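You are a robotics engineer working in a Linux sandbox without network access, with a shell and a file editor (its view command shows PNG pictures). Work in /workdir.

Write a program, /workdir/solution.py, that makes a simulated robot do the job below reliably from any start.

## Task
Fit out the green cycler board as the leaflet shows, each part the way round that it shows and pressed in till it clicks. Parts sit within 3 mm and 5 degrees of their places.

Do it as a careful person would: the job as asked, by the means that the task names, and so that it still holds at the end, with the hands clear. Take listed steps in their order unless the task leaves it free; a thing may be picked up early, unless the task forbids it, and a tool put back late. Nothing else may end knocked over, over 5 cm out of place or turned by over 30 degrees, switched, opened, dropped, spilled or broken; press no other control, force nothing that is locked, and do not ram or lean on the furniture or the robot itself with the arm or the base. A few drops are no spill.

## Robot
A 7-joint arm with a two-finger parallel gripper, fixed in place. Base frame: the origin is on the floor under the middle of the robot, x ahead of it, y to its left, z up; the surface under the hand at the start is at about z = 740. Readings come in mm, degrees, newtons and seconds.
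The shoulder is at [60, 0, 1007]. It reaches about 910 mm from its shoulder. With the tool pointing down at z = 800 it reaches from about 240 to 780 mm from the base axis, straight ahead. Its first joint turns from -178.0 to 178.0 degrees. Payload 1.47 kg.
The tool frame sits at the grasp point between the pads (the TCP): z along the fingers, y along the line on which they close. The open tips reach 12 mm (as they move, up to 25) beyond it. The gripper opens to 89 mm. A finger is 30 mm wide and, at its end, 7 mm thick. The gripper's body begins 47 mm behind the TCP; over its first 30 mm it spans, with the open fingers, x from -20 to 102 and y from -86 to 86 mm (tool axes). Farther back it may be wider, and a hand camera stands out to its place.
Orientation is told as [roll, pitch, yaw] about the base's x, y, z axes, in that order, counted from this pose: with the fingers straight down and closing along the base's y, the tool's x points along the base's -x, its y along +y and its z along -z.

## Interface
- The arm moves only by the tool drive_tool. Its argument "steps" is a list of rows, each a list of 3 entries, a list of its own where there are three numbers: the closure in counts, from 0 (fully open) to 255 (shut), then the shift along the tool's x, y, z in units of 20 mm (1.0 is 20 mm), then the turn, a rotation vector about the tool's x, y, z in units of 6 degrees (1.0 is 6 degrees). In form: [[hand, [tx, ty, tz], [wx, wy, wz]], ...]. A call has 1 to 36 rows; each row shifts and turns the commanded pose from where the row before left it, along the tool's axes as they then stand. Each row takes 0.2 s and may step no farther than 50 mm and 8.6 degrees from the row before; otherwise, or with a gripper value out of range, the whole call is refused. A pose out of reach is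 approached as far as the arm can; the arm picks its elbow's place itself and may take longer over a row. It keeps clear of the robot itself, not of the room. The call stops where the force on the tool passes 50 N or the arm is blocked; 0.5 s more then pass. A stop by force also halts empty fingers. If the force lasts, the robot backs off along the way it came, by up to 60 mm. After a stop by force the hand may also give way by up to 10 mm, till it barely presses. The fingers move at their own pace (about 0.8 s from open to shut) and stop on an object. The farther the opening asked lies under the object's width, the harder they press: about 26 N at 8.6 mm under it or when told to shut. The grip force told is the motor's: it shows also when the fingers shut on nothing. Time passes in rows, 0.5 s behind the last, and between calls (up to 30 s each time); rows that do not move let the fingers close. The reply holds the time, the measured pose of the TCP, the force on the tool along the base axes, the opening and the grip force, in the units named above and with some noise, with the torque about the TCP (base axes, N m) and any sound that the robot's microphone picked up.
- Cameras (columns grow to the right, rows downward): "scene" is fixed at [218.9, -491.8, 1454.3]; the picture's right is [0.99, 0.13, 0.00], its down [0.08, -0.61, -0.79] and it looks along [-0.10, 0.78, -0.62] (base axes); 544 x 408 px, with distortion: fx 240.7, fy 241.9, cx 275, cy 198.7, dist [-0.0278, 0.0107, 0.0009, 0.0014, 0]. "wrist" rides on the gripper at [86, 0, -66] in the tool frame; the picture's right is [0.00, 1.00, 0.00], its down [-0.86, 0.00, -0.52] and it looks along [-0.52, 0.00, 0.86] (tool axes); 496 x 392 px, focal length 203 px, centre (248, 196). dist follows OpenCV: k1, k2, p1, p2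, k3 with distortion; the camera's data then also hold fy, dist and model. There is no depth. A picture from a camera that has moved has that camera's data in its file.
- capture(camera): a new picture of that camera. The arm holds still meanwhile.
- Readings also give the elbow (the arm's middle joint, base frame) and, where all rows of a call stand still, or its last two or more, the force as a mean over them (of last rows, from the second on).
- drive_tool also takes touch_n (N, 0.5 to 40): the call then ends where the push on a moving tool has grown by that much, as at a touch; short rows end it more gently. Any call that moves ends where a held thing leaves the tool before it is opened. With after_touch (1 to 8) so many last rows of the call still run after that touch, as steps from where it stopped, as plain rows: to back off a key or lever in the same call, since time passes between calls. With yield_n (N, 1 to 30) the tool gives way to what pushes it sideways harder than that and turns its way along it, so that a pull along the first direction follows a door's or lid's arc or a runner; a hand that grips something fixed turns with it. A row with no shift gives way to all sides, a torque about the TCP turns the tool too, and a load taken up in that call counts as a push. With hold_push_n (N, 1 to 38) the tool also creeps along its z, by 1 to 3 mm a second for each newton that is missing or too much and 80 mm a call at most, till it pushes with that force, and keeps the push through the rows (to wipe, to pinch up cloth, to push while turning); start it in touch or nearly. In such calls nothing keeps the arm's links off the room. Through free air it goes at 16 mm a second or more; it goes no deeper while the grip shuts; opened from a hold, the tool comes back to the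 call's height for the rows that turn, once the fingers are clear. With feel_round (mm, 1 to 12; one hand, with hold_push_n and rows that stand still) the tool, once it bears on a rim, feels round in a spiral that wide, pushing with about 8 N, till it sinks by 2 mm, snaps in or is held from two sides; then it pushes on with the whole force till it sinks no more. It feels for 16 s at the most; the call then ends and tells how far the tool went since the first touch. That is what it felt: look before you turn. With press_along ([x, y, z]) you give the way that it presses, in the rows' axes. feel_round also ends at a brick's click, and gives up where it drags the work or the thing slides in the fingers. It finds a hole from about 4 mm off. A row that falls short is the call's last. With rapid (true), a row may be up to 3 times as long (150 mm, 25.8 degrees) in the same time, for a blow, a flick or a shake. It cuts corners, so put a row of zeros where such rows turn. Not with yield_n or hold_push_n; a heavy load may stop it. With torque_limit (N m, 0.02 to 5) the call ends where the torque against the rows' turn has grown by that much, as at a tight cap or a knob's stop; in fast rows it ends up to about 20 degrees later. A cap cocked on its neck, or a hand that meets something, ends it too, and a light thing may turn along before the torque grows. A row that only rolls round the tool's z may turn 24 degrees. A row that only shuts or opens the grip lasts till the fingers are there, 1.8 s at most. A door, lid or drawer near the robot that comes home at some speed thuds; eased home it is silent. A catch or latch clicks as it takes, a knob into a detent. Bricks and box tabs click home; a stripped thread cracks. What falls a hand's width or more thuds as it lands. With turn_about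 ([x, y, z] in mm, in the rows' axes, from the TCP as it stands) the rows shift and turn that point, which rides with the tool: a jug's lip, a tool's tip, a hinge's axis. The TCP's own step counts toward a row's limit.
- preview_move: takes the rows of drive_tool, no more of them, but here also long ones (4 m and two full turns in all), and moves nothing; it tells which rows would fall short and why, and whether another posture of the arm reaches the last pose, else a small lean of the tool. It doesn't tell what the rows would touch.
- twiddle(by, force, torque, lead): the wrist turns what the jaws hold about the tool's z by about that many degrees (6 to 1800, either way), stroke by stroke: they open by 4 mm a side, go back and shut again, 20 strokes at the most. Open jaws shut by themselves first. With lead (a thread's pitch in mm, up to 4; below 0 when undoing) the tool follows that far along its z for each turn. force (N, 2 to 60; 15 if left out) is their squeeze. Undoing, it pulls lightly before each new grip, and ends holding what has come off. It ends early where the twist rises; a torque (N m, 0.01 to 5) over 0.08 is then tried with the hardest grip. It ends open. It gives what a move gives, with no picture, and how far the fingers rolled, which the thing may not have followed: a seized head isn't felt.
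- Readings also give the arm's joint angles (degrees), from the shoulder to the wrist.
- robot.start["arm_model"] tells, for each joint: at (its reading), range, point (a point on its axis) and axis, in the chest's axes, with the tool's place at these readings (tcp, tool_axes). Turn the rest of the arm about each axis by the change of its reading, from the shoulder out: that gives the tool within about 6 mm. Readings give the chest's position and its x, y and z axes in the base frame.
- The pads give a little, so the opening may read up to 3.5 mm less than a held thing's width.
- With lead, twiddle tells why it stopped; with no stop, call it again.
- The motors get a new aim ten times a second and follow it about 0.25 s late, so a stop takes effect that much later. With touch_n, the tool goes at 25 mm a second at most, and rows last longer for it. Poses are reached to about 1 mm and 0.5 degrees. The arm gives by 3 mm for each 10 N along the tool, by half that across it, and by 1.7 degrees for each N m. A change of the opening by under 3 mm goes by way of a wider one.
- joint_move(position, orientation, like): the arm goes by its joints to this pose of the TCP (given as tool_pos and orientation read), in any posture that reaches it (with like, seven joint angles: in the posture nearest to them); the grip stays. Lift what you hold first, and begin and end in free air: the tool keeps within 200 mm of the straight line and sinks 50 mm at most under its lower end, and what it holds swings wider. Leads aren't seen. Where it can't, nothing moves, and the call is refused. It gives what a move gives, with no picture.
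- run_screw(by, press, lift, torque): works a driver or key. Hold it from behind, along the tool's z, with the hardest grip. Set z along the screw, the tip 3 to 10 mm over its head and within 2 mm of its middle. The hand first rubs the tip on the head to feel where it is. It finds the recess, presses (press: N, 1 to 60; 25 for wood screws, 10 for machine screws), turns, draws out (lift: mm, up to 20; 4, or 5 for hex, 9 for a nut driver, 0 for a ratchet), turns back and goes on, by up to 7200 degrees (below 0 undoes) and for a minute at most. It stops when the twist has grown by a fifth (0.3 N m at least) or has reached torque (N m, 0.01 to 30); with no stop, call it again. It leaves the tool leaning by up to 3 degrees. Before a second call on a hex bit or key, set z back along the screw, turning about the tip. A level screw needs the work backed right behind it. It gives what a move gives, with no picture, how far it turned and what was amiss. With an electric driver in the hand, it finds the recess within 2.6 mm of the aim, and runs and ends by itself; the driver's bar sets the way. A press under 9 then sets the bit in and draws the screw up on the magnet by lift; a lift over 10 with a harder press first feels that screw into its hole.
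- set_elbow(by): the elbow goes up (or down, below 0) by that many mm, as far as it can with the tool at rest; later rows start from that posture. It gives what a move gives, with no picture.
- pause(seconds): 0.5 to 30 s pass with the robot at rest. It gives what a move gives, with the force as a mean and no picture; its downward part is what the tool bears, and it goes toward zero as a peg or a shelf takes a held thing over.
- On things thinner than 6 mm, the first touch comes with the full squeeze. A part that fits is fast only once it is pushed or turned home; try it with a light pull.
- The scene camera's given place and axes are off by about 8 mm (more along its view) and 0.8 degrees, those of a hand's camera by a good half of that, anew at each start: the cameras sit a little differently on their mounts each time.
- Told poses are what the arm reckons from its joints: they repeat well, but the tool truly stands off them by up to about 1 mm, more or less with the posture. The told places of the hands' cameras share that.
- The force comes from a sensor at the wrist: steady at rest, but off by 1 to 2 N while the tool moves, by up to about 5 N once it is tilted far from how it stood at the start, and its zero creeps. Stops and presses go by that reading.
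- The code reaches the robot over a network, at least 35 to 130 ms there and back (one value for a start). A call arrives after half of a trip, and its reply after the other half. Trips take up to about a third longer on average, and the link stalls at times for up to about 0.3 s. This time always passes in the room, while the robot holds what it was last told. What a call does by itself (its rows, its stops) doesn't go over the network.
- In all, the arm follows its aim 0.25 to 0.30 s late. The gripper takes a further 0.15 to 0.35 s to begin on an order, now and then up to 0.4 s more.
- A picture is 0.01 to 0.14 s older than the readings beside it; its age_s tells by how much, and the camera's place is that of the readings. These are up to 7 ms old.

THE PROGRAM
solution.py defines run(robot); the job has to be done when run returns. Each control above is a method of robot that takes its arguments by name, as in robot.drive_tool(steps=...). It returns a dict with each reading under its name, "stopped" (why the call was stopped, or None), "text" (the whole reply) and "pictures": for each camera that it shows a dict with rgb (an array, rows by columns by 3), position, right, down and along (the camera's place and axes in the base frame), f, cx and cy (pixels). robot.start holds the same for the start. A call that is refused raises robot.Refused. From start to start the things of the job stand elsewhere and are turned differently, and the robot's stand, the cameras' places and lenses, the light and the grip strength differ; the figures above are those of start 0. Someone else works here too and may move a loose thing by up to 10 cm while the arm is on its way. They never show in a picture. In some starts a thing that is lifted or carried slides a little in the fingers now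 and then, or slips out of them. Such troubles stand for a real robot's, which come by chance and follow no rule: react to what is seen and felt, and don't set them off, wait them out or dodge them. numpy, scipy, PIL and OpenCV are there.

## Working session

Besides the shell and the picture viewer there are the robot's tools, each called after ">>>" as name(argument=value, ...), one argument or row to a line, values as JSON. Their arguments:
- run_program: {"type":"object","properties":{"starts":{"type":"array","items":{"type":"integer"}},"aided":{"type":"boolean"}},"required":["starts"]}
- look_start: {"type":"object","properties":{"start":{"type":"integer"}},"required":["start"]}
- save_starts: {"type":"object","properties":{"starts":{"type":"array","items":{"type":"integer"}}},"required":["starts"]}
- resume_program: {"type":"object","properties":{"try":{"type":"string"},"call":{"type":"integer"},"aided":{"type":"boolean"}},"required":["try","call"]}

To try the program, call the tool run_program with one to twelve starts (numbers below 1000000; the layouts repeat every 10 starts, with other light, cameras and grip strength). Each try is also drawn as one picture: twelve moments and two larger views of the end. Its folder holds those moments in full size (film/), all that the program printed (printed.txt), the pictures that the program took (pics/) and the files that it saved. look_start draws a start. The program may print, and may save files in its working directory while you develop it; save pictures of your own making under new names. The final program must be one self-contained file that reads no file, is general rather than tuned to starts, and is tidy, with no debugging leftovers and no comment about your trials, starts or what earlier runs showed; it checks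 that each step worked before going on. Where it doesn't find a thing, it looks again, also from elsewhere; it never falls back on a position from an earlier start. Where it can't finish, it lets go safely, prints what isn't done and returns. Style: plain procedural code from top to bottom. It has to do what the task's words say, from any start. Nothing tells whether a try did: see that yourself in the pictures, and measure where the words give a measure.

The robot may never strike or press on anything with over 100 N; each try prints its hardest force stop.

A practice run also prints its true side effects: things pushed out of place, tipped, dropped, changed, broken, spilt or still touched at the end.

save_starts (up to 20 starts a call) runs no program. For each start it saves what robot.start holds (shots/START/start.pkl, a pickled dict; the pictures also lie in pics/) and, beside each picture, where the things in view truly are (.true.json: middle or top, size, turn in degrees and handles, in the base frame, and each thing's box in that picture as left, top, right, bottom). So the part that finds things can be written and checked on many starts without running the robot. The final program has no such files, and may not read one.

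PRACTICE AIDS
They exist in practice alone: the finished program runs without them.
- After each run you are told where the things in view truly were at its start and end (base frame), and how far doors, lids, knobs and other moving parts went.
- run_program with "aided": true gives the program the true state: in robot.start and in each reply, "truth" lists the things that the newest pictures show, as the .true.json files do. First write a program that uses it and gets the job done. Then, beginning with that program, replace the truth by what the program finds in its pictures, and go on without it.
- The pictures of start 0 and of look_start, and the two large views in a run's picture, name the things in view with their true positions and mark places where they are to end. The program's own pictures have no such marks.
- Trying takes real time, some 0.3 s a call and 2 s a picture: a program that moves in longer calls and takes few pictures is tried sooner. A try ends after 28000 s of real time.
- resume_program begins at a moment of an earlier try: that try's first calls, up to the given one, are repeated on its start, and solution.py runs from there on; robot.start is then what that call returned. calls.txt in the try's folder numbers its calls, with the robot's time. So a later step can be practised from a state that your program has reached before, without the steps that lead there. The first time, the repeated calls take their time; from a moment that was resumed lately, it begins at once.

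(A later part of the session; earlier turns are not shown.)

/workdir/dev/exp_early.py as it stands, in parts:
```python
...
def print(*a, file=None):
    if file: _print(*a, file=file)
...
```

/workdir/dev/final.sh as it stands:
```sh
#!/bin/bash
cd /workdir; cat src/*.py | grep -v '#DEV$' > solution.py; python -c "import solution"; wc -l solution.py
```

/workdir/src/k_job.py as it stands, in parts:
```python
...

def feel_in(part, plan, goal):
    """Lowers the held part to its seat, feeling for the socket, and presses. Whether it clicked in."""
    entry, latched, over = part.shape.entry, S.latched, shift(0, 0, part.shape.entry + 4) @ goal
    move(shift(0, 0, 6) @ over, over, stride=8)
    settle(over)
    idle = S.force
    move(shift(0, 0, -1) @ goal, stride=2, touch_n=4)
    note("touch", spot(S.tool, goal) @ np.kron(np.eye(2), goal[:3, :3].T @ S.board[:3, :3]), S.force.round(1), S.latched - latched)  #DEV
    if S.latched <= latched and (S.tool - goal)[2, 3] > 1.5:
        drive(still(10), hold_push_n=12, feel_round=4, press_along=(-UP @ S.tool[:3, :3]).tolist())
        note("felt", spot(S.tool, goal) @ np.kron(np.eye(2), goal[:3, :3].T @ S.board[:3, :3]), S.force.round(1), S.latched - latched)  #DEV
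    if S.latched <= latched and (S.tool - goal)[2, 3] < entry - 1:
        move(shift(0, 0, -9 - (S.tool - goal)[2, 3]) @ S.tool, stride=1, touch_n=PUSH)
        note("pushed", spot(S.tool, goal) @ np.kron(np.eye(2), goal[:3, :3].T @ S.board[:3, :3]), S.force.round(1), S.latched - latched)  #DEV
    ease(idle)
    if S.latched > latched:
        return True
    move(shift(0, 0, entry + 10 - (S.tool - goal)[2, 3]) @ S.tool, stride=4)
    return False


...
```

```bash
cd /workdir && cat src/f_colours.py src/g_find.py | grep -v '#DEV$'
```

```text
# ---------------------------------------------------------------- colours

# Each paint's colour in full light, and how far its hue strays.
PAINTS = {"bench": (92, 112, 124, 1), "foam": (195, 133, 133, 1), "board": (48, 88, 48, 1.5), "floor": (180, 140, 95, 1.5),
          "black": (52, 49, 46, 2), "white": (222, 212, 194, 1), "steel": (170, 164, 152, 2), "brass": (200, 160, 70, 2.5),
          "sky": (77, 119, 166, 1.2), "grey": (162, 157, 151, 1), "red": (186, 52, 43, 1.5), "yellow": (208, 162, 42, 1.5),
          "blue": (53, 83, 146, 1.5), "green": (74, 150, 74, 1.5), "orange": (200, 108, 42, 1.5), "navy": (40, 50, 92, 2),
          "screen": (140, 147, 112, 1)}
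PAINT_NUMBER = {paint: n for n, paint in enumerate(PAINTS)}
BLANK = len(PAINTS)
CELLS, CELL_LOW, CELL_SIZE = (25, 110, 100), np.array([2.0, -1.5, -1.7]), np.array([0.15, 0.03, 0.03])


def colour_cells(rgb):
    """Colours as cells in a table of brightness and two hue ratios."""
    light = np.log(rgb + 8.0)
    measures = np.stack([light.mean(-1), light[..., 0] - light[..., 1], light[..., 2] - light[..., 1]], -1)
    return np.ravel_multi_index(tuple(np.moveaxis((measures - CELL_LOW) / CELL_SIZE, -1, 0).astype(int)), CELLS, mode="clip")


def paint_table(red, green, blue, stray):
    """How likely each colour cell is for a paint, in light and shade and with some sheen on it."""
    rng = np.random.default_rng(0)
    light = np.where(rng.random((30000, 1)) < 0.5, rng.normal(0, 0.3, (30000, 1)), rng.uniform(-3.2, 0, (30000, 1)))
    sheen = np.exp(rng.normal(-4.8, 1.4, (30000, 1))) - 0.008
    own = ((np.array([red, green, blue]) + 8) / 263) ** 2.4
    lit = np.exp(light) * (own + sheen) * (own / own.max()) ** (0.15 * rng.random((30000, 1)) * (-light).clip(0))
    counts = np.bincount(colour_cells((263 * lit.clip(0, 1) ** (1 / 2.4) - 8).clip(0)), minlength=np.prod(CELLS)).reshape(CELLS) / 30000
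    return sum(share * ndimage.gaussian_filter(counts, (0.6, wide * stray, wide * stray)) for share, wide in ((0.85, 0.9), (0.15, 2))).ravel()


LIKELY = np.float32([paint_table(*paint) for paint in PAINTS.values()] + [np.zeros(np.prod(CELLS))])
# The heat sink's metal looks different where it mirrors shade, the lamps or the foam.
LIKELY[PAINT_NUMBER["navy"]] += sum(paint_table(*look) for look in ((10, 16, 54, 2.5), (84, 98, 176, 1), (48, 40, 76, 1.2)))
ANY_PAINT, ANY_COLOUR = LIKELY.sum(0), np.float32(2e-5)
LIKELY[PAINT_NUMBER["floor"]] = np.mean([LIKELY[PAINT_NUMBER[paint]] for paint in ("floor", "steel", "black", "bench")], 0)


def cast(origin, rays, piece):
    """How far along each ray a piece is met, in the piece's own frame; very far where it is missed."""
    scale = 1 / np.where(np.abs(rays) < 1e-6, np.float32(1e-6), rays)
    middle, reach = np.float32(piece.mid - origin) * scale, np.float32(piece.half) * np.abs(scale)
    enter, leave = middle - reach, middle + reach
    if piece.kind == "round":
        a, start = (rays[..., :2] ** 2).sum(-1) + 1e-9, (origin - piece.mid)[..., :2]
        closest = -(rays[..., :2] * start).sum(-1) / a
        inside = closest ** 2 + (piece.half[0] ** 2 - (start ** 2).sum(-1)) / a
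        enter[..., 0], leave[..., 0] = closest - np.sqrt(inside.clip(0)), np.where(inside > 0, closest + np.sqrt(inside.clip(0)), -1e6)
    enter = np.maximum(np.maximum(enter[..., 0], enter[..., 1]), enter[..., 2])
    leave = np.minimum(np.minimum(leave[..., 0], leave[..., 1]), leave[..., 2])
    return np.where((enter < leave) & (enter > 0), enter, np.float32(1e6))


def window(view, points, border):
    """The rows and columns of a picture that hold these points, which are given in the camera's axes."""
    pixel, depth = project(view, points)
    size = view.rgb.shape[1::-1]
    if depth.min() < 1:
        return (slice(0, None if depth.max() > 10 else 0),) * 2
    low, high = np.clip(pixel.min(0) - border, 0, size).astype(int), np.clip(pixel.max(0) + border + 1, 0, size).astype(int)
    return slice(low[1], high[1]), slice(low[0], high[0])


def draw(view, things, painted):
    """Enters things in a view's pictures of depth and of the paint that is to be expected."""
    for shape, T in things:
        M = inv(view.cam) @ T
        for piece in shape.solids:
            part = window(view, apply(M, corners_of(piece.mid, piece.half)), 3)
            if view.rays[part].size:
                depth = cast(inv(M)[:3, 3], view.rays[part] @ np.float32(M[:3, :3]), piece)
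                known = painted and piece.paint is not None
                depth = depth if known else cv2.erode(depth, np.ones((3, 3), np.uint8))
                front = depth < view.depth[part]
                view.depth[part][front], view.expected[part][front] = depth[front], PAINT_NUMBER[piece.paint] if known else BLANK


@functools.lru_cache(2)
def rays_of(rows, columns, f, cx, cy):
    return np.float32(np.dstack([*np.meshgrid(np.arange(columns) - cx, np.arange(rows) - cy), np.full((rows, columns), f)]) / f)


def stage(view):
    """Works out what a view should show of the bench, the board, the holders and the leaflet, and takes the cast out of its colours."""
    view.cam, view.rays = view.told @ S.mount, rays_of(*view.rgb.shape[:2], view.f, *view.centre)
    to_board = inv(S.board) @ view.cam
    rays = view.rays @ to_board[:3, :3].T
    hand, bench = hand_depths(view), np.float32(to_board[2, 3] / np.maximum(-rays[..., 2], 1e-3))
    x, y = np.moveaxis(to_board[:2, 3] + rays[..., :2] * bench[..., None], -1, 0)
    within = (x > BENCH[0][0] - 300) & (x < BENCH[0][1]) & (y > BENCH[1][0]) & (y < BENCH[1][1])
    view.depth = np.minimum(hand, bench)
    view.expected = np.where(hand < bench, BLANK, np.where(within, PAINT_NUMBER["bench"], PAINT_NUMBER["floor"])).astype(np.uint8)
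    draw(view, S.fixtures, True)
    smooth = cv2.GaussianBlur(view.rgb.astype(np.float32), (0, 0), 0.6)
    light, expected = np.log(smooth[::3, ::3] + 8), view.expected[::3, ::3]
    errors = np.vstack([np.log(np.add(PAINTS[paint][:3], 8)) - light[expected == PAINT_NUMBER[paint]] for paint in ("bench", "foam")])
    for stray in (0.15, 0.08, 0.05):
        fitting = errors[np.ptp(errors - S.tint, axis=1) < stray]
        S.tint = np.median(fitting, 0) if len(fitting) > 300 else S.tint
    colours = (smooth + 8) * np.float32(np.exp(S.tint)) - 8
    view.cells, view.light = np.int32(colour_cells(colours)), np.log(colours + 8).mean(2)
    return view


def cut(view, middle, reach, others):
    """The piece of a staged view round a place (or all of it), with the other parts blanked out; None if it does not show that place."""
    part = (slice(0, None),) * 2 if middle is None else window(view, apply(inv(view.cam), corners_of(middle, np.full(3, reach))), 8)
    if min(view.rgb[part].shape[:2]) < 12:
        return None
    piece = SimpleNamespace(**vars(view))
    for name in ("rgb", "rays", "depth", "expected", "cells", "light"):
        setattr(piece, name, getattr(view, name)[part].copy())
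    piece.centre, piece.slopes = view.centre - (part[1].start, part[0].start), slopes_of(piece.rgb)
    draw(piece, others, False)
    return piece


def evidence(view, paint):
    """For each pixel, from -1 to 1, how much better this paint explains it than what is expected there or any other paint."""
    own = LIKELY[PAINT_NUMBER[paint]][view.cells]
    odds = (own + ANY_COLOUR / 8) / (LIKELY[view.expected, view.cells] + 0.02 * (ANY_PAINT[view.cells] - own) + ANY_COLOUR)
    return np.where(view.expected == BLANK, 0, (np.log(odds) / 2).clip(-1, 1)).astype(np.float32)


# ---------------------------------------------------------------- finding things

CUBE_TURNS = np.array([pose(R) for R in Rotation.create_group("O").as_matrix()])
RESTING = np.array([turn("z", yaw) @ T for T in CUBE_TURNS for yaw in range(0, 90, 10)])
ANY_TURNS = np.array([pose(R) for R in Rotation.random(400, 0).as_matrix()])


def brightness(paint):
    return np.log(np.add(PAINTS[paint][:3], 8)).mean()


def best_views(views, middle, count):
    """The few views that show a place from nearest and from the most different sides."""
    worth, ways = [], [unit(view.cam[:3, 3] - middle) for view in views]
    for view in views:
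        pixel, depth = project(view, apply(inv(view.cam), corners_of(middle + 5 * UP, (8, 8, 3))))
        seen = in_picture(view, pixel, depth) & (nearest(view.depth, pixel) > depth - 8)
        worth.append(seen.mean() ** 2 / np.linalg.norm(view.cam[:3, 3] - middle) ** 1.5)
    chosen = []
    while len(chosen) < count and max(worth, default=0) > 1e-5:
        chosen.append(int(np.argmax(worth)))
        worth = [w * (n != chosen[-1]) * min(1, 0.4 + np.linalg.norm(way - ways[chosen[-1]])) for n, (w, way) in enumerate(zip(worth, ways))]
    return [views[n] for n in chosen]


def views_round(views, shape, middle, reach, others):
    """The pieces of these views round a place, each with its evidence for the paint of every piece of a part."""
    pieces = [piece for piece in (cut(view, middle, reach, others) for view in views) if piece is not None]
    for piece in pieces:
        found = {paint: evidence(piece, paint) for paint in {b.paint for b in shape.pieces} - set(PRINTS)}
        plain = found[shape.paint].clip(0)
        piece.evidence = np.dstack([plain if b.paint in PRINTS else np.maximum(found[b.paint], plain / 2) if is_mark(b) else found[b.paint]
                                    for b in shape.pieces])
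    return pieces


def colour_fit(views, shape, Ts, fine):
    """For each pose: the area of the part's skin that the colours and marks bear out, less the area that they speak against,
    and the area that should show."""
    skin = np.float32(shape.skins[fine])
    piece, borne, shown = skin[:, 8].astype(int), np.zeros(len(Ts)), np.zeros(len(Ts))
    pins = np.array([n > 0 and not is_mark(b) for n, b in enumerate(shape.pieces)])[piece]
    for view in views:
        M = inv(view.cam) @ Ts
        eye = np.float32(inv(M)[:, :3, 3])
        facing = (eye @ skin[:, 3:6].T - (skin[:, :3] * skin[:, 3:6]).sum(1)) / np.linalg.norm(eye, axis=1)[:, None]
        facing[:, pins] *= ~blocked(2 * skin[None, pins, :3] - eye[:, None], eye[:, None], shape.inner[0][:1], shape.inner[1][:1])
        pixel, depth = project(view, apply(np.float32(M), skin[:, :3]))
        rows, columns = view.depth.shape
        row, column = (pixel[..., 1] + 0.5).clip(0, rows - 1).astype(int), (pixel[..., 0] + 0.5).clip(0, columns - 1).astype(int)
        area = facing.clip(0) * skin[:, 6] * in_picture(view, pixel, depth, 0) * (view.depth[row, column] > depth - 3)
        borne += (area * view.evidence[row, column, piece]).sum(1)
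        shown += (area * (view.expected[row, column] != BLANK)).sum(1)
        for paint, mark, plain in shape.marks if fine else ():
            due = PRINTS[paint] if paint in PRINTS else 0.4 * (brightness(paint) - brightness(shape.paint))
            if abs(due) > 0.08:
                on, off = ((area[:, k] * view.light[row[:, k], column[:, k]]).sum(1) / (area[:, k].sum(1) + 1e-6) for k in (mark, plain))
                borne += 3 * area[:, mark].sum(1) * (((on - off) / due).clip(-0.3, 1) - 0.4)
    return borne, shown


def unsupported(shape, Ts):
    """By how much a part at each pose would float in the air, or reach into the bench and what stands on it."""
    floats = -depths_in(S.ground_high, Ts, shape.rim)
    sinks = np.maximum(depths_in(S.ground_low, Ts, shape.rim[shape.rim[:, 2] >= 0]), S.board[2, 3] - apply(Ts, shape.corners)[..., 2].min(1))
    return (floats - 1.5).clip(0, 10) + (sinks - 1.5).clip(0)


def merit(views, shape, Ts, fine):
    """How well each pose agrees with the views, for a part that rests on something unless the views show it in the hand."""
    total = colour_fit(views, shape, Ts, fine)[0]
    if not S.held:
        total -= 1.0 * len(views) * np.prod(shape.body.half) ** (1 / 3) * unsupported(shape, Ts)
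    if fine:
        found, count = edge_support(views, shape, Ts)
        total += 8 * (found - 0.35 * count)
    return total


def climb(views, shape, Ts, sizes, free=np.eye(6)):
    """Tries random steps of these sizes (mm) from each pose, and keeps the best. free's rows are the shifts and turns that may be made."""
    rng = np.random.default_rng(1)
    for size in sizes:
        steps = rng.normal(size=(len(Ts), 12, len(free))) @ free * size * np.repeat([1, 1.2 / shape.body.half.max()], 3)
        steps[:, 0], steps[:, 1:5, 3:], steps[:, 5:9, :3] = 0, 0, 0
        middles = nudged(np.eye(4), np.repeat(np.hstack([Ts[:, :3] @ np.r_[shape.body.mid, 1], 0 * Ts[:, 0, :3]]), 12, 0))
        tried = nudged(middles, steps.reshape(-1, 6)) @ inv(middles) @ np.repeat(Ts, 12, 0)
        Ts = tried[merit(views, shape, tried, False).reshape(-1, 12).argmax(1) + 12 * np.arange(len(Ts))]
    return Ts


def set_down(shape, Ts):
    """These poses raised or lowered until the part rests on something."""
    Ts = Ts.copy()
    Ts[:, 2, 3] += depths_in(S.ground_low, Ts, shape.rim)
    return Ts


def best_of(views, shape, Ts, count, fine):
    """The best few of these poses that differ from each other."""
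    kept = np.zeros((0, 4, 4))
    for T in Ts[np.argsort(-merit(views, shape, Ts, fine))]:
        if len(kept) < count and not same_pose(shape, kept, T, 2, 12).any():
            kept = np.concatenate([kept, T[None]])
    return kept


def same_pose(shape, Ts, T, mm, degrees):
    if shape.round:
        apart = np.degrees(np.arccos((Ts[..., :3, 2] @ T[:3, 2]).clip(-1, 1)))
    else:
        apart = np.min([angle_between(Ts, T @ turn("z", a)) for a in shape.fits], 0)
    return (apart < degrees) & (np.linalg.norm((Ts - T)[..., :3, :] @ np.r_[shape.body.mid, 1], axis=-1) < mm)


def turned_over(shape, Ts):
    """These poses with the part's body left where it is, but its faces swapped in all ways that keep roughly its outline."""
    middle, half = shift(shape.body.mid), shape.body.half
    swaps = CUBE_TURNS[np.abs(np.log(np.abs(CUBE_TURNS[:, :3, :3]) @ half / half)).max(1) < 0.4]
    return (Ts[:, None] @ middle @ swaps @ inv(middle)).reshape(-1, 4, 4)


def judge(views, shape, Ts):
    """The best of these poses, with how well colours and edges bear it out (up to about 1), and its lead over the next."""
    Ts = best_of(views, shape, Ts, 2, True)
    merits, (borne, shown), (found, count) = merit(views, shape, Ts, True), colour_fit(views, shape, Ts, True), edge_support(views, shape, Ts)
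    least = 2 * np.prod(shape.body.half) ** (2 / 3) * max(len(views), 2) / 2
    colour, edges = borne[0] / max(shown[0], least), found[0] / max(count[0], 30)
    return SimpleNamespace(shape=shape, pose=Ts[0], colour=colour, edges=edges, sure=edges + min(colour, 0.6) / 2,
                           lead=(merits[0] - merits[-1]) / max(shown[0], least) if len(Ts) > 1 else 1.0)


def locate(views, shape, middle, others, seeds=()):
    """The pose of a part that lies about here, whichever way up."""
    views = views_round(views, shape, middle, shape.body.half.max() + 20, others)
    level, leaning = (shift(middle) @ turns @ shift(-shape.body.mid) for turns in (RESTING, ANY_TURNS))
    level = climb(views, shape, best_of(views, shape, set_down(shape, level), 16, False), [3, 2, 2, 1, 1], np.eye(6)[[0, 1, 5]])
    leaning = climb(views, shape, best_of(views, shape, np.concatenate([leaning, set_down(shape, leaning)]), 16, False), [3, 3, 2, 2])
    Ts = np.concatenate([best_of(views, shape, level, 5, False), climb(views, shape, best_of(views, shape, leaning, 6, False), [2, 1.5, 1, 1])])
    Ts = np.array([*Ts, *refine(views, shape, Ts, [5, 4, 3, 3, 2, 2]), *seeds])
    for _ in range(2):
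        Ts = best_of(views, shape, Ts, 3, True)
        Ts = best_of(views, shape, turned_over(shape, Ts), 10, True)
        Ts = np.concatenate([Ts, set_down(shape, Ts[:4]), climb(views, shape, Ts[:6], [1.5, 1, 0.7])])
        Ts = refine(views, shape, Ts, [4, 3, 3, 2, 2, 2])
    return judge(views, shape, Ts)


def grid_of(bounds, cell, heights):
    """Points in the base frame, by height, y and x of the board's frame."""
    z, y, x = np.meshgrid(heights, np.arange(*bounds[1], cell), np.arange(*bounds[0], cell), indexing="ij")
    return np.float32(apply(S.board, np.stack([x, y, z], -1)))


def spots(views, shapes, bounds, others):
    """For each kind of part: the places where the views agree on its colours, best first."""
    points = grid_of(bounds, 4, np.arange(3, 56, 4))
    total, count = np.zeros((len(shapes),) + points.shape[:-1], np.float32), np.zeros(points.shape[:-1], np.float32)
    for view in views:
        view = cut(view, None, None, others)
        pixel, depth = project(view, apply(np.float32(inv(view.cam)), points))
        seen = in_picture(view, pixel, depth) & (depth < 600)
        seen[seen] = (nearest(view.depth, pixel[seen]) > depth[seen]) & (nearest(view.expected, pixel[seen]) != BLANK)
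        count += seen
        for k, shape in enumerate(shapes):
            found = np.max([evidence(view, b.paint) * (1 if b.paint == shape.paint or b.paint == "screen" else 0.3)
                            for b in shape.pieces if b.paint not in PRINTS], 0)
            total[k][seen] += nearest(found, pixel[seen])
    for k, shape in enumerate(shapes):
        size = np.prod(shape.body.half) ** (1 / 3) / 4
        agreed = np.where(count > 1, total[k] / (count + 1), 0).clip(0) ** 2
        agreed = (ndimage.gaussian_filter(agreed, 0.55 * size, mode="constant") * np.linspace(1.1, 0.7, len(points))[:, None, None]
                  - 1.5 * ndimage.gaussian_filter(agreed.mean(0), 2.2 * size))
        peaks = np.argwhere((agreed == ndimage.maximum_filter(agreed, int(4 * size) | 1)) & (agreed > 0.03))
        yield sorted(((agreed[tuple(p)], points[tuple(p)].astype(float)) for p in peaks), key=lambda spot: -spot[0])


def find_holders(views):
    """The foam holders' poses."""
    points = grid_of(BENCH, 2, [17])[0]
    total, count = np.zeros(points.shape[:2]), np.zeros(points.shape[:2])
    for view in views:
        found, seen = from_above(view, points, evidence(view, "foam"))
        total, count = total + found * seen, count + seen
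    foam, holders = np.float32(total / (count + 1)), []
    x, y = np.meshgrid(*[np.arange(-160, 161, 2.0)] * 2)
    scores = []
    for yaw in range(0, 180, 3):
        u, v = np.abs(apply(turn("z", -yaw), np.dstack([x, y, 0 * x]))).transpose(2, 0, 1)[:2]
        pattern = np.float32((u < 80) & (v < 120)) * 2 - ((u < 90) & (v < 130))
        scores.append(cv2.filter2D(foam, -1, np.float32(pattern / np.abs(pattern).sum()), borderType=cv2.BORDER_CONSTANT))
    scores = np.array(scores)
    while scores.max() > 0.3:
        n, row, column = np.unravel_index(scores.argmax(), scores.shape)
        T = shift(points[row, column] - 17 * UP) @ pose(S.board[:3, :3]) @ turn("z", 3 * n)
        near = [cut(view, None, None, []) for view in views if np.linalg.norm((view.cam - T)[:2, 3]) < 330]
        holders.append(refine(near, HOLDER, T[None], [6, 6, 4, 3, 2, 2], (T, np.diag([0, 0, 1e4, 1e8, 1e8, 0])))[0])
        scores[:, np.linalg.norm(points - points[row, column], axis=2) < 170] = 0
    return holders


def middle_of(part):
    return apply(part.pose, part.shape.body.mid)


def placed(parts, but=None):
    return [(part.shape, part.pose) for part in parts if part is not but]


def overlaps(part, others):
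    """Whether a part's middle lies in one of these others, or theirs in it."""
    def inside(a, b):
        return (np.abs(apply(inv(b.pose), middle_of(a)) - b.shape.body.mid) < b.shape.body.half + 0.5 * a.shape.body.half.min()).all()

    return any(inside(part, other) or inside(other, part) for other in others)


def missing():
    """The kinds of part that have not all been found, with how many each lacks."""
    lacking = [(shape, sum(kind is shape for kind, _ in STEPS) - sum(part.shape is shape for part in S.loose + S.fitted)) for shape in KINDS]
    return [(shape, count) for shape, count in lacking if count > 0]


def take_stock(views, bounds, least):
    """Looks in these views for the parts that are missing, and enters those that are sure enough."""
    lacking, found, known = missing(), [], placed(S.loose + S.fitted)
    for (shape, count), places in zip(lacking, spots(views, [shape for shape, _ in lacking], bounds, known)):
        for _, middle in places[:count + 7]:
            good = [part for part in found if part.sure > 0.85]
            taken = [middle_of(part) for part in good] + [spot for kind, spot in S.mistakes if kind is shape]
            if sum(part.shape is shape for part in good) < count and all(np.linalg.norm((middle - spot)[:2]) > 14 for spot in taken):
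                near = best_views(views, middle, 5)
                if near:
                    found.append(locate(near, shape, middle, known + placed(good)))
                    found[-1].views, found[-1].tries = near, 0
    for part in sorted(found, key=lambda part: -part.sure):
        likely = part.sure > least and part.edges > 0.38 and middle_of(part)[2] < S.board[2, 3] + 80
        if likely and any(shape is part.shape for shape, _ in missing()) and not overlaps(part, S.loose + S.fitted):
            S.loose.append(part)


def map_clutter(views):
    """A height map of what else stands on the bench: the space through which the views do not see what is known to lie behind."""
    bounds = [(low, low + size) for low, size in zip(MAP_LOW, MAP_SIZE[::-1])]
    points = grid_of(bounds, 4, np.arange(3, 160, 5))
    hidden, count = np.zeros(points.shape[:-1], np.float32), np.zeros(points.shape[:-1], np.float32)
    for view in views:
        view = cut(view, None, None, placed(S.loose + S.fitted))
        telling = np.isin(view.expected, [PAINT_NUMBER[paint] for paint in ("bench", "foam", "board")])
        due = LIKELY[view.expected, view.cells]
        strange = due < 0.1 * (ANY_PAINT[view.cells] - due) + ANY_COLOUR / 4
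        for level, layer in enumerate(points):
            pixel, depth = project(view, apply(np.float32(inv(view.cam)), layer))
            seen = in_picture(view, pixel, depth) & (depth < 500)
            seen[seen] = nearest(telling, pixel[seen]) & (nearest(view.depth, pixel[seen]) > depth[seen])
            count[level] += seen
            hidden[level][seen] += nearest(strange, pixel[seen])
    filled = (hidden > 0.6 * count) & (count > 0)
    heights = np.float32(np.cumprod(ndimage.maximum_filter1d(filled, 3, 0), 0).sum(0) * 5.0 - 5).clip(0)
    heights = cv2.resize(heights, MAP_SIZE[::-1], interpolation=cv2.INTER_NEAREST)
    known = widened(height_map(placed(S.loose), S.heights), [6])[..., 0]
    heights[((known > 0) & (heights < known + 25)) | (cv2.erode(on_bench(), np.ones((21, 21), np.uint8)) == 0)] = 0
    return heights


def on_bench():
    x, y = np.meshgrid(np.arange(MAP_SIZE[1]) + MAP_LOW[0], np.arange(MAP_SIZE[0]) + MAP_LOW[1])
    return np.uint8((x < BENCH[0][1]) & (y > BENCH[1][0]))


def find_rests(views):
    """Places on the bench and the holders that are level and plain, so that a part can be set down there."""
    level = (widened(np.maximum(S.heights, S.clutter), [24])[..., 0] + widened(-S.heights, [24])[..., 0] < 1) & (widened(1 - on_bench(), [45])[..., 0] == 0)
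    rests = []
    for y in range(-140, 240, 12):
        for x in range(-360, 350, 12):
            cell = (y - MAP_LOW[1], x - MAP_LOW[0])
            if level[cell] and all(np.linalg.norm(on_board(x, y)[:2] - rest[:2]) > 35 for rest in rests):
                points = grid_of(((x - 20, x + 21), (y - 20, y + 21)), 1.5, [S.heights[cell]])[0]
                looks = [from_above(view, points, view.light) for view in best_views(views, on_board(x, y, S.heights[cell]), 2)]
                if looks and all(np.abs(light - cv2.blur(light, (9, 9))).max() < 0.14 for light, _ in looks):
                    rests.append(on_board(x, y, S.heights[cell]))
    return rests
```

```bash
cd /workdir && dev/final.sh && grep -n "DEV\|note(\|keep_fit\|keep_due\|open(\|finish(" solution.py; python - <<'E'
import ast,builtins,re
src=open('/workdir/solution.py').read()
t=ast.parse(src)
defs={n.name for n in t.body if isinstance(n,ast.FunctionDef)}
names=[n.id for n in ast.walk(t) if isinstance(n,ast.Name) and isinstance(n.ctx,ast.Load)]
print('unused defs',[d for d in defs if d not in names])
tops=set()
for n in t.body:
    if isinstance(n,ast.Assign):
        for x in ast.walk(n):
            if isinstance(x,ast.Name) and isinstance(x.ctx,ast.Store) and x.id.isupper(): tops.add(x.id)
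print('unused consts',[d for d in tops if d not in names])
stored={n.id for n in ast.walk(t) if isinstance(n,ast.Name) and isinstance(n.ctx,ast.Store)}|{a.arg for n in ast.walk(t) if isinstance(n,ast.arguments) for a in n.args+n.kwonlyargs+[x for x in (n.vararg,n.kwarg) if x]}
imports={a.asname or a.name for n in ast.walk(t) if isinstance(n,(ast.Import,ast.ImportFrom)) for a in n.names}
print('undefined',set(names)-defs-stored-imports-set(dir(builtins))-{n.name for n in ast.walk(t) if isinstance(n,(ast.FunctionDef,ast.ExceptHandler))})
print('unused imports',imports-set(names))
for f in ast.walk(t):
    if isinstance(f,ast.FunctionDef):
        st={n.id for n in ast.walk(f) if isinstance(n,ast.Name) and isinstance(n.ctx,ast.Store)}|{a.arg for a in f.args.args}
        ld={n.id for n in ast.walk(f) if isinstance(n,ast.Name) and isinstance(n.ctx,ast.Load)}
        if st-ld-{'_'}: print(f.name,st-ld-{'_'})
print('max line',max(map(len,src.splitlines())))
E
cp solution.py dev/final_v073.py
```

```text
2203 solution.py
unused defs ['run']
unused consts []
undefined set()
unused imports set()
feel_in {'plan'}
max line 177
```

```bash
cd /workdir && python - <<'E'
s=open('src/k_job.py').read()
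s=s.replace('def feel_in(part, plan, goal):','def feel_in(part, goal):').replace('feel_in(part, plan, goal)','feel_in(part, goal)')
open('src/k_job.py','w').write(s)
E
grep -n "feel_in" src/*.py dev/dbg_tail.py; dev/final.sh; awk 'length>160{print FILENAME": "FNR": "length}' solution.py; cp solution.py dev/final_v073.py
```

```text
src/k_job.py:241:def feel_in(part, goal):
src/k_job.py:272:        if depths_in(room.fingers, goal[None], finger_points(plan.width, 4))[0, 0] < 2 and feel_in(part, goal):
2203 solution.py
solution.py: 1648: 177
solution.py: 1649: 173
solution.py: 1677: 164
```

>>> run_program(
  starts=[140,141,142,143,144],
)

```text
start 140: the program ran to its end; ended at 1515 s after 1023 calls; force stops 0; side effects: none; picture: runs/073_start140/film.png
truly, at the start (base frame, mm): blue relay middle [356.0, 183.0, 758.0], turned -150.0 degrees; red fuse middle [298.0, 560.0, 744.0], turned 23.0 degrees; terminal block middle [413.0, 34.0, 753.0], turned -2.0 degrees; grey relay middle [234.0, 299.0, 758.0], turned 116.0 degrees; yellow fuse middle [429.0, 125.0, 747.0], turned -2.0 degrees; terminal block middle [702.0, 127.0, 751.0], turned -126.0 degrees; grey relay middle [269.0, 182.0, 758.0], turned 54.0 degrees; blue fuse middle [343.0, 646.0, 744.0], turned 179.0 degrees; terminal block middle [772.0, 214.0, 753.0], turned 15.0 degrees; blue relay middle [363.0, 563.0, 758.0], turned 97.0 degrees; green fuse middle [78.0, 477.0, 744.0], turned -49.0 degrees; terminal block middle [259.0, 251.0, 753.0], turned 84.0 degrees; converter module middle [623.0, 112.0, 760.0], turned -48.0 degrees; display module middle [371.0, 89.0, 750.0], turned 111.0 degrees; red knob middle [387.0, 237.0, 764.0], turned 146.0 degrees; white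 knob middle [399.0, 321.0, 764.0], turned -23.0 degrees
truly, at the end (base frame, mm): blue relay middle [366.0, 391.0, 776.0], turned -45.0 degrees; red fuse middle [328.0, 354.0, 774.0], turned -45.0 degrees; terminal block middle [330.0, 285.0, 771.0], turned -45.0 degrees; grey relay middle [436.0, 320.0, 776.0], turned -45.0 degrees; yellow fuse middle [363.0, 318.0, 774.0], turned 135.0 degrees; terminal block middle [401.0, 214.0, 771.0], turned -45.0 degrees; grey relay middle [401.0, 356.0, 776.0], turned -45.0 degrees; blue fuse middle [399.0, 283.0, 774.0], turned -45.0 degrees; terminal block middle [366.0, 250.0, 771.0], turned -46.0 degrees; blue relay middle [472.0, 285.0, 776.0], turned -45.0 degrees; green fuse middle [434.0, 247.0, 774.0], turned 135.0 degrees; terminal block middle [295.0, 320.0, 771.0], turned -45.0 degrees; converter module middle [530.0, 230.0, 768.0], turned -45.0 degrees; display module middle [492.0, 192.0, 769.0], turned -45.0 degrees; red knob middle [441.0, 177.0, 772.0], turned 27.0 degrees; white knob middle [477.0, 141.0, 772.0], turned -79.0 degrees

start 141: the program ran to its end; ended at 1643 s after 1068 calls; force stops 0; side effects: none; picture: runs/073_start141/film.png
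truly, at the start (base frame, mm): blue relay middle [334.0, 633.0, 758.0], turned 33.0 degrees; red fuse middle [397.0, 209.0, 744.0], turned -90.0 degrees; terminal block middle [775.0, 19.0, 753.0], turned -172.0 degrees; grey relay middle [145.0, 472.0, 758.0], turned -175.0 degrees; yellow fuse middle [377.0, 254.0, 748.0], turned -26.0 degrees; terminal block middle [369.0, 157.0, 753.0], turned -145.0 degrees; grey relay middle [325.0, 197.0, 758.0], turned 172.0 degrees; blue fuse middle [377.0, 395.0, 748.0], turned -168.0 degrees; terminal block middle [431.0, 139.0, 753.0], turned -72.0 degrees; blue relay middle [279.0, 271.0, 758.0], turned 164.0 degrees; green fuse middle [384.0, 544.0, 744.0], turned -112.0 degrees; terminal block middle [493.0, 94.0, 753.0], turned -147.0 degrees; converter module middle [781.0, 95.0, 760.0], turned -131.0 degrees; display module middle [508.0, 16.0, 750.0], turned -59.0 degrees; red knob middle [698.0, -6.0, 765.0], turned -10.0 degrees; white knob middle [665.0, -25.0, 765.0], turned -27.0 degrees
truly, at the end (base frame, mm): blue relay middle [542.0, 285.0, 776.0], turned -45.0 degrees; red fuse middle [399.0, 353.0, 774.0], turned 135.0 degrees; terminal block middle [401.0, 285.0, 771.0], turned -45.0 degrees; grey relay middle [507.0, 320.0, 776.0], turned -45.0 degrees; yellow fuse middle [434.0, 318.0, 774.0], turned 135.0 degrees; terminal block middle [472.0, 214.0, 771.0], turned -45.0 degrees; grey relay middle [472.0, 356.0, 776.0], turned -45.0 degrees; blue fuse middle [470.0, 283.0, 774.0], turned 135.0 degrees; terminal block middle [366.0, 320.0, 771.0], turned -45.0 degrees; blue relay middle [436.0, 391.0, 776.0], turned -45.0 degrees; green fuse middle [505.0, 247.0, 774.0], turned -45.0 degrees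; terminal block middle [436.0, 250.0, 771.0], turned -45.0 degrees; converter module middle [600.0, 230.0, 768.0], turned -45.0 degrees; display module middle [563.0, 192.0, 768.0], turned -45.0 degrees; red knob middle [512.0, 177.0, 772.0], turned -146.0 degrees; white knob middle [547.0, 141.0, 772.0], turned 54.0 degrees

start 142: the program ran to its end; ended at 1187 s after 801 calls; force stops 0; side effects: none; picture: runs/073_start142/film.png
truly, at the start (base frame, mm): blue relay middle [430.0, 118.0, 758.0], turned -175.0 degrees; red fuse middle [216.0, 311.0, 744.0], turned -93.0 degrees; terminal block middle [514.0, 40.0, 753.0], turned 15.0 degrees; grey relay middle [299.0, 251.0, 758.0], turned -131.0 degrees; yellow fuse middle [169.0, 339.0, 744.0], turned -37.0 degrees; terminal block middle [484.0, 70.0, 753.0], turned -7.0 degrees; grey relay middle [337.0, 362.0, 758.0], turned 130.0 degrees; blue fuse middle [387.0, 584.0, 744.0], turned 129.0 degrees; terminal block middle [718.0, -35.0, 753.0], turned -82.0 degrees; blue relay middle [153.0, 479.0, 758.0], turned 89.0 degrees; green fuse middle [122.0, 413.0, 744.0], turned 142.0 degrees; terminal block middle [382.0, 225.0, 753.0], turned 136.0 degrees; converter module middle [699.0, 144.0, 760.0], turned -45.0 degrees; display module middle [606.0, 147.0, 752.0], turned 52.0 degrees; red knob middle [533.0, 175.0, 764.0], turned -107.0 degrees; white knob middle [499.0, 276.0, 764.0], turned -49.0 degrees
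truly, at the end (base frame, mm): blue relay middle [542.0, 285.0, 776.0], turned -45.0 degrees; red fuse middle [399.0, 353.0, 774.0], turned 135.0 degrees; terminal block middle [366.0, 320.0, 771.0], turned -45.0 degrees; grey relay middle [472.0, 356.0, 776.0], turned -46.0 degrees; yellow fuse middle [434.0, 318.0, 774.0], turned 135.0 degrees; terminal block middle [436.0, 250.0, 771.0], turned -45.0 degrees; grey relay middle [507.0, 320.0, 776.0], turned -46.0 degrees; blue fuse middle [470.0, 283.0, 774.0], turned 135.0 degrees; terminal block middle [472.0, 214.0, 771.0], turned -45.0 degrees; blue relay middle [436.0, 391.0, 776.0], turned -45.0 degrees; green fuse middle [505.0, 247.0, 774.0], turned 135.0 degrees; terminal block middle [401.0, 285.0, 771.0], turned -45.0 degrees; converter module middle [600.0, 230.0, 768.0], turned -45.0 degrees; display module middle [563.0, 192.0, 768.0], turned -45.0 degrees; red knob middle [512.0, 177.0, 772.0], turned 27.0 degrees; white knob middle [547.0, 141.0, 772.0], turned -147.0 degrees

start 143: the program ran to its end; ended at 1107 s after 752 calls; force stops 0; side effects: none; picture: runs/073_start143/film.png
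truly, at the start (base frame, mm): blue relay middle [375.0, 102.0, 758.0], turned 56.0 degrees; red fuse middle [491.0, 11.0, 744.0], turned 126.0 degrees; terminal block middle [812.0, -152.0, 753.0], turned -60.0 degrees; grey relay middle [455.0, 446.0, 758.0], turned -4.0 degrees; yellow fuse middle [324.0, 128.0, 744.0], turned 139.0 degrees; terminal block middle [531.0, -34.0, 753.0], turned -20.0 degrees; grey relay middle [221.0, 229.0, 758.0], turned 134.0 degrees; blue fuse middle [386.0, 206.0, 747.0], turned -24.0 degrees; terminal block middle [598.0, -133.0, 753.0], turned 30.0 degrees; blue relay middle [263.0, 190.0, 758.0], turned -151.0 degrees; green fuse middle [431.0, 56.0, 744.0], turned 109.0 degrees; terminal block middle [728.0, 40.0, 748.0], turned -127.0 degrees; converter module middle [769.0, 3.0, 760.0], turned -45.0 degrees; display module middle [916.0, 63.0, 750.0], turned 143.0 degrees; red knob middle [568.0, -73.0, 748.0], turned -167.0 degrees; white knob middle [631.0, -172.0, 748.0], turned 58.0 degrees
truly, at the end (base frame, mm): blue relay middle [507.0, 250.0, 776.0], turned -45.0 degrees; red fuse middle [470.0, 212.0, 774.0], turned 135.0 degrees; terminal block middle [507.0, 108.0, 771.0], turned -45.0 degrees; grey relay middle [542.0, 214.0, 776.0], turned -45.0 degrees; yellow fuse middle [505.0, 177.0, 774.0], turned 135.0 degrees; terminal block middle [436.0, 179.0, 771.0], turned -45.0 degrees; grey relay middle [578.0, 179.0, 776.0], turned -45.0 degrees; blue fuse middle [540.0, 141.0, 774.0], turned 135.0 degrees; terminal block middle [472.0, 144.0, 771.0], turned -45.0 degrees; blue relay middle [613.0, 143.0, 776.0], turned -45.0 degrees; green fuse middle [576.0, 106.0, 774.0], turned 135.0 degrees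; terminal block middle [542.0, 73.0, 771.0], turned -45.0 degrees; converter module middle [671.0, 88.0, 768.0], turned -45.0 degrees; display module middle [634.0, 50.0, 769.0], turned -44.0 degrees; red knob middle [583.0, 35.0, 772.0], turned -60.0 degrees; white knob middle [618.0, 0.0, 772.0], turned 55.0 degrees

start 144: the program ran to its end; ended at 1718 s after 1099 calls; force stops 0; side effects: none; picture: runs/073_start144/film.png
truly, at the start (base frame, mm): blue relay middle [84.0, 486.0, 758.0], turned -132.0 degrees; red fuse middle [421.0, 104.0, 744.0], turned 123.0 degrees; terminal block middle [463.0, 68.0, 753.0], turned -94.0 degrees; grey relay middle [226.0, 564.0, 758.0], turned 173.0 degrees; yellow fuse middle [267.0, 286.0, 744.0], turned -83.0 degrees; terminal block middle [586.0, 112.0, 753.0], turned -159.0 degrees; grey relay middle [314.0, 210.0, 758.0], turned 41.0 degrees; blue fuse middle [256.0, 215.0, 744.0], turned -149.0 degrees; terminal block middle [620.0, 145.0, 751.0], turned 153.0 degrees; blue relay middle [378.0, 612.0, 758.0], turned -142.0 degrees; green fuse middle [303.0, 336.0, 746.0], turned -135.0 degrees; terminal block middle [364.0, 157.0, 753.0], turned -20.0 degrees; converter module middle [810.0, 195.0, 750.0], turned 42.0 degrees; display module middle [634.0, -117.0, 749.0], turned 50.0 degrees; red knob middle [597.0, 65.0, 765.0], turned -120.0 degrees; white knob middle [469.0, 238.0, 764.0], turned -113.0 degrees
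truly, at the end (base frame, mm): blue relay middle [507.0, 250.0, 776.0], turned -45.0 degrees; red fuse middle [363.0, 318.0, 774.0], turned 135.0 degrees; terminal block middle [366.0, 250.0, 771.0], turned -45.0 degrees; grey relay middle [436.0, 320.0, 776.0], turned -45.0 degrees; yellow fuse middle [398.0, 283.0, 775.0], turned 135.0 degrees; terminal block middle [401.0, 214.0, 771.0], turned -45.0 degrees; grey relay middle [472.0, 285.0, 776.0], turned -45.0 degrees; blue fuse middle [434.0, 248.0, 774.0], turned 135.0 degrees; terminal block middle [436.0, 179.0, 771.0], turned -45.0 degrees; blue relay middle [401.0, 356.0, 776.0], turned -45.0 degrees; green fuse middle [470.0, 212.0, 774.0], turned 135.0 degrees; terminal block middle [330.0, 285.0, 771.0], turned -45.0 degrees; converter module middle [565.0, 194.0, 768.0], turned -45.0 degrees; display module middle [527.0, 156.0, 769.0], turned -45.0 degrees; red knob middle [477.0, 141.0, 772.0], turned 141.0 degrees; white knob middle [512.0, 106.0, 772.0], turned 13.0 degrees
```

```bash
cd /workdir; for s in 140 141 142 143 144; do echo "== $s: $(cat runs/073_start$s/printed.txt | tail -3)"; done; cat dev/ends.py; python dev/ends.py 073; ls runs/073_start144; grep -c . runs/073_start144/calls.txt
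```

```text
== 140: 
== 141: 
== 142: 
== 143: 
== 144: 
import sys,glob
from PIL import Image, ImageDraw
ds=[d for a in sys.argv[1:] for d in sorted(glob.glob(f'/workdir/runs/{a}_start*'))]
W=Image.new('RGB',(400*min(len(ds),3),220*((len(ds)+2)//3)))
for k,d in enumerate(ds):
    f=sorted(glob.glob(d+'/pics/*wrist*.png'),key=lambda f:int(f.split('/')[-1].split('_')[0]))[-1]
    im=Image.open(f).convert('RGB').crop((48,40,448,260)); ImageDraw.Draw(im).text((3,3),d.split('/')[-1],fill='yellow'); W.paste(im,(400*(k%3),220*(k//3)))
W.save('/tmp/a.png')
calls.txt
film
film.png
pics
printed.txt
solution.py
1099
```

View /tmp/a.png

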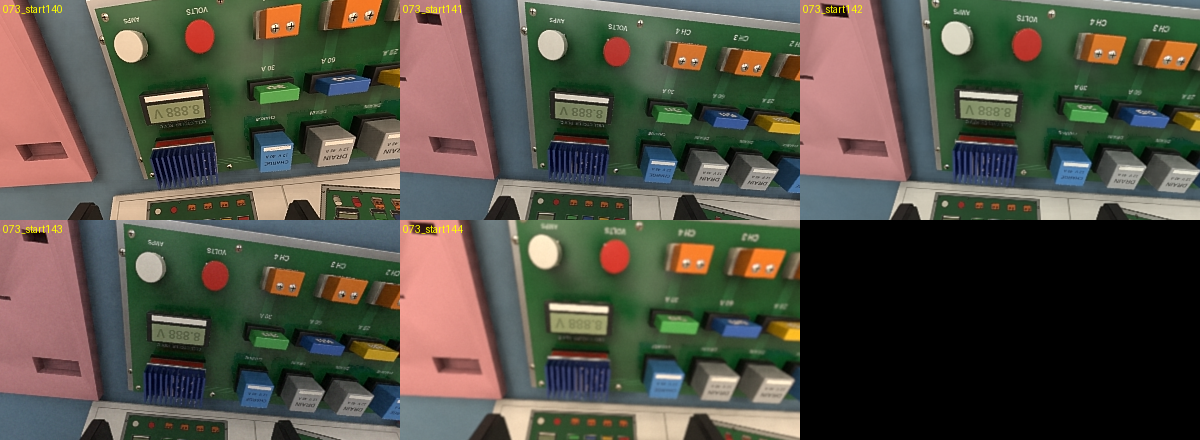

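View /workdir/runs/073_start144/film.png

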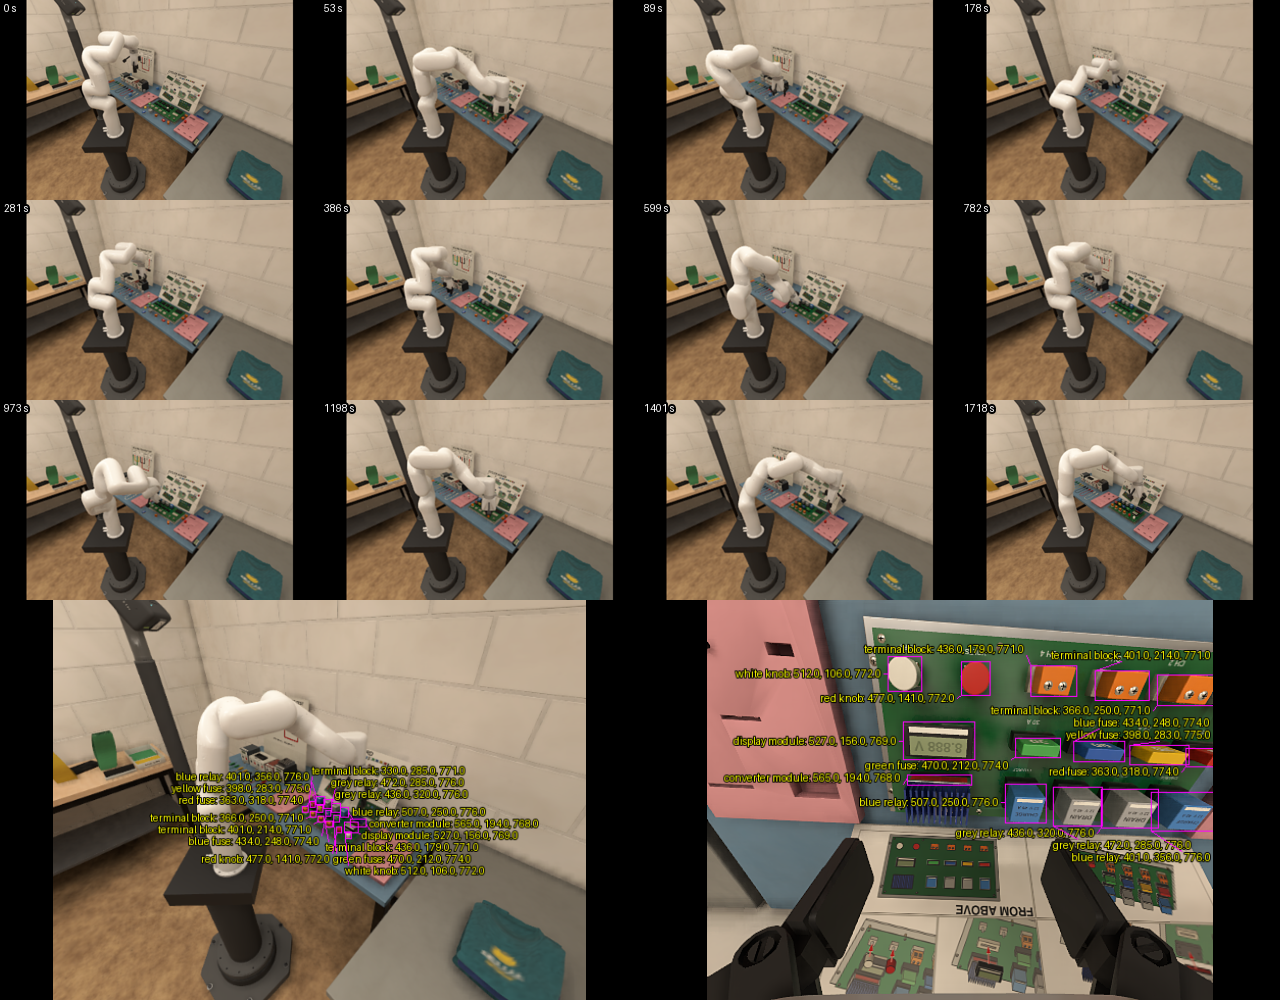

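```bash
cd /workdir && head -c 900 runs/073_start144/calls.txt; echo; for s in 140 141 142 143 144; do echo "== $s"; grep -n -i "left the tool\|thud\|pop\|passed its limit\|blocked\|refus" runs/073_start$s/calls.txt | cut -c1-200 | head; done
```

```text
1 3.4 s joint_move
2 6.0 s joint_move
3 8.6 s joint_move
4 9.4 s drive_tool
5 9.6 s capture
6 12.3 s joint_move
7 14.9 s joint_move
8 17.5 s joint_move
9 18.3 s drive_tool
10 18.4 s capture
11 21.2 s joint_move
12 23.7 s joint_move
13 24.6 s drive_tool
14 24.6 s capture
15 27.4 s joint_move
16 28.2 s drive_tool
17 28.3 s capture
18 30.8 s joint_move
19 33.2 s joint_move
20 34.0 s drive_tool
21 34.1 s capture
22 41.9 s joint_move
23 44.3 s joint_move
24 46.8 s joint_move
25 47.6 s drive_tool
26 47.7 s capture
27 50.3 s joint_move
28 52.8 s joint_move
29 55.2 s joint_move
30 56.0 s drive_tool
31 56.2 s capture
32 59.1 s joint_move
33 61.9 s joint_move
34 62.7 s drive_tool
35 62.9 s capture
36 66.0 s joint_move
37 66.9 s drive_tool
38 67.0 s capture
39 68.8 s joint_move
40 69.7 s drive_tool
41 69.8 s capture
42 72.3 s joint_move
43 73.2 s drive_tool
44 73.3 s capture
45 76.1 s joint_move
46
== 140
== 141
== 142
== 143
== 144
```

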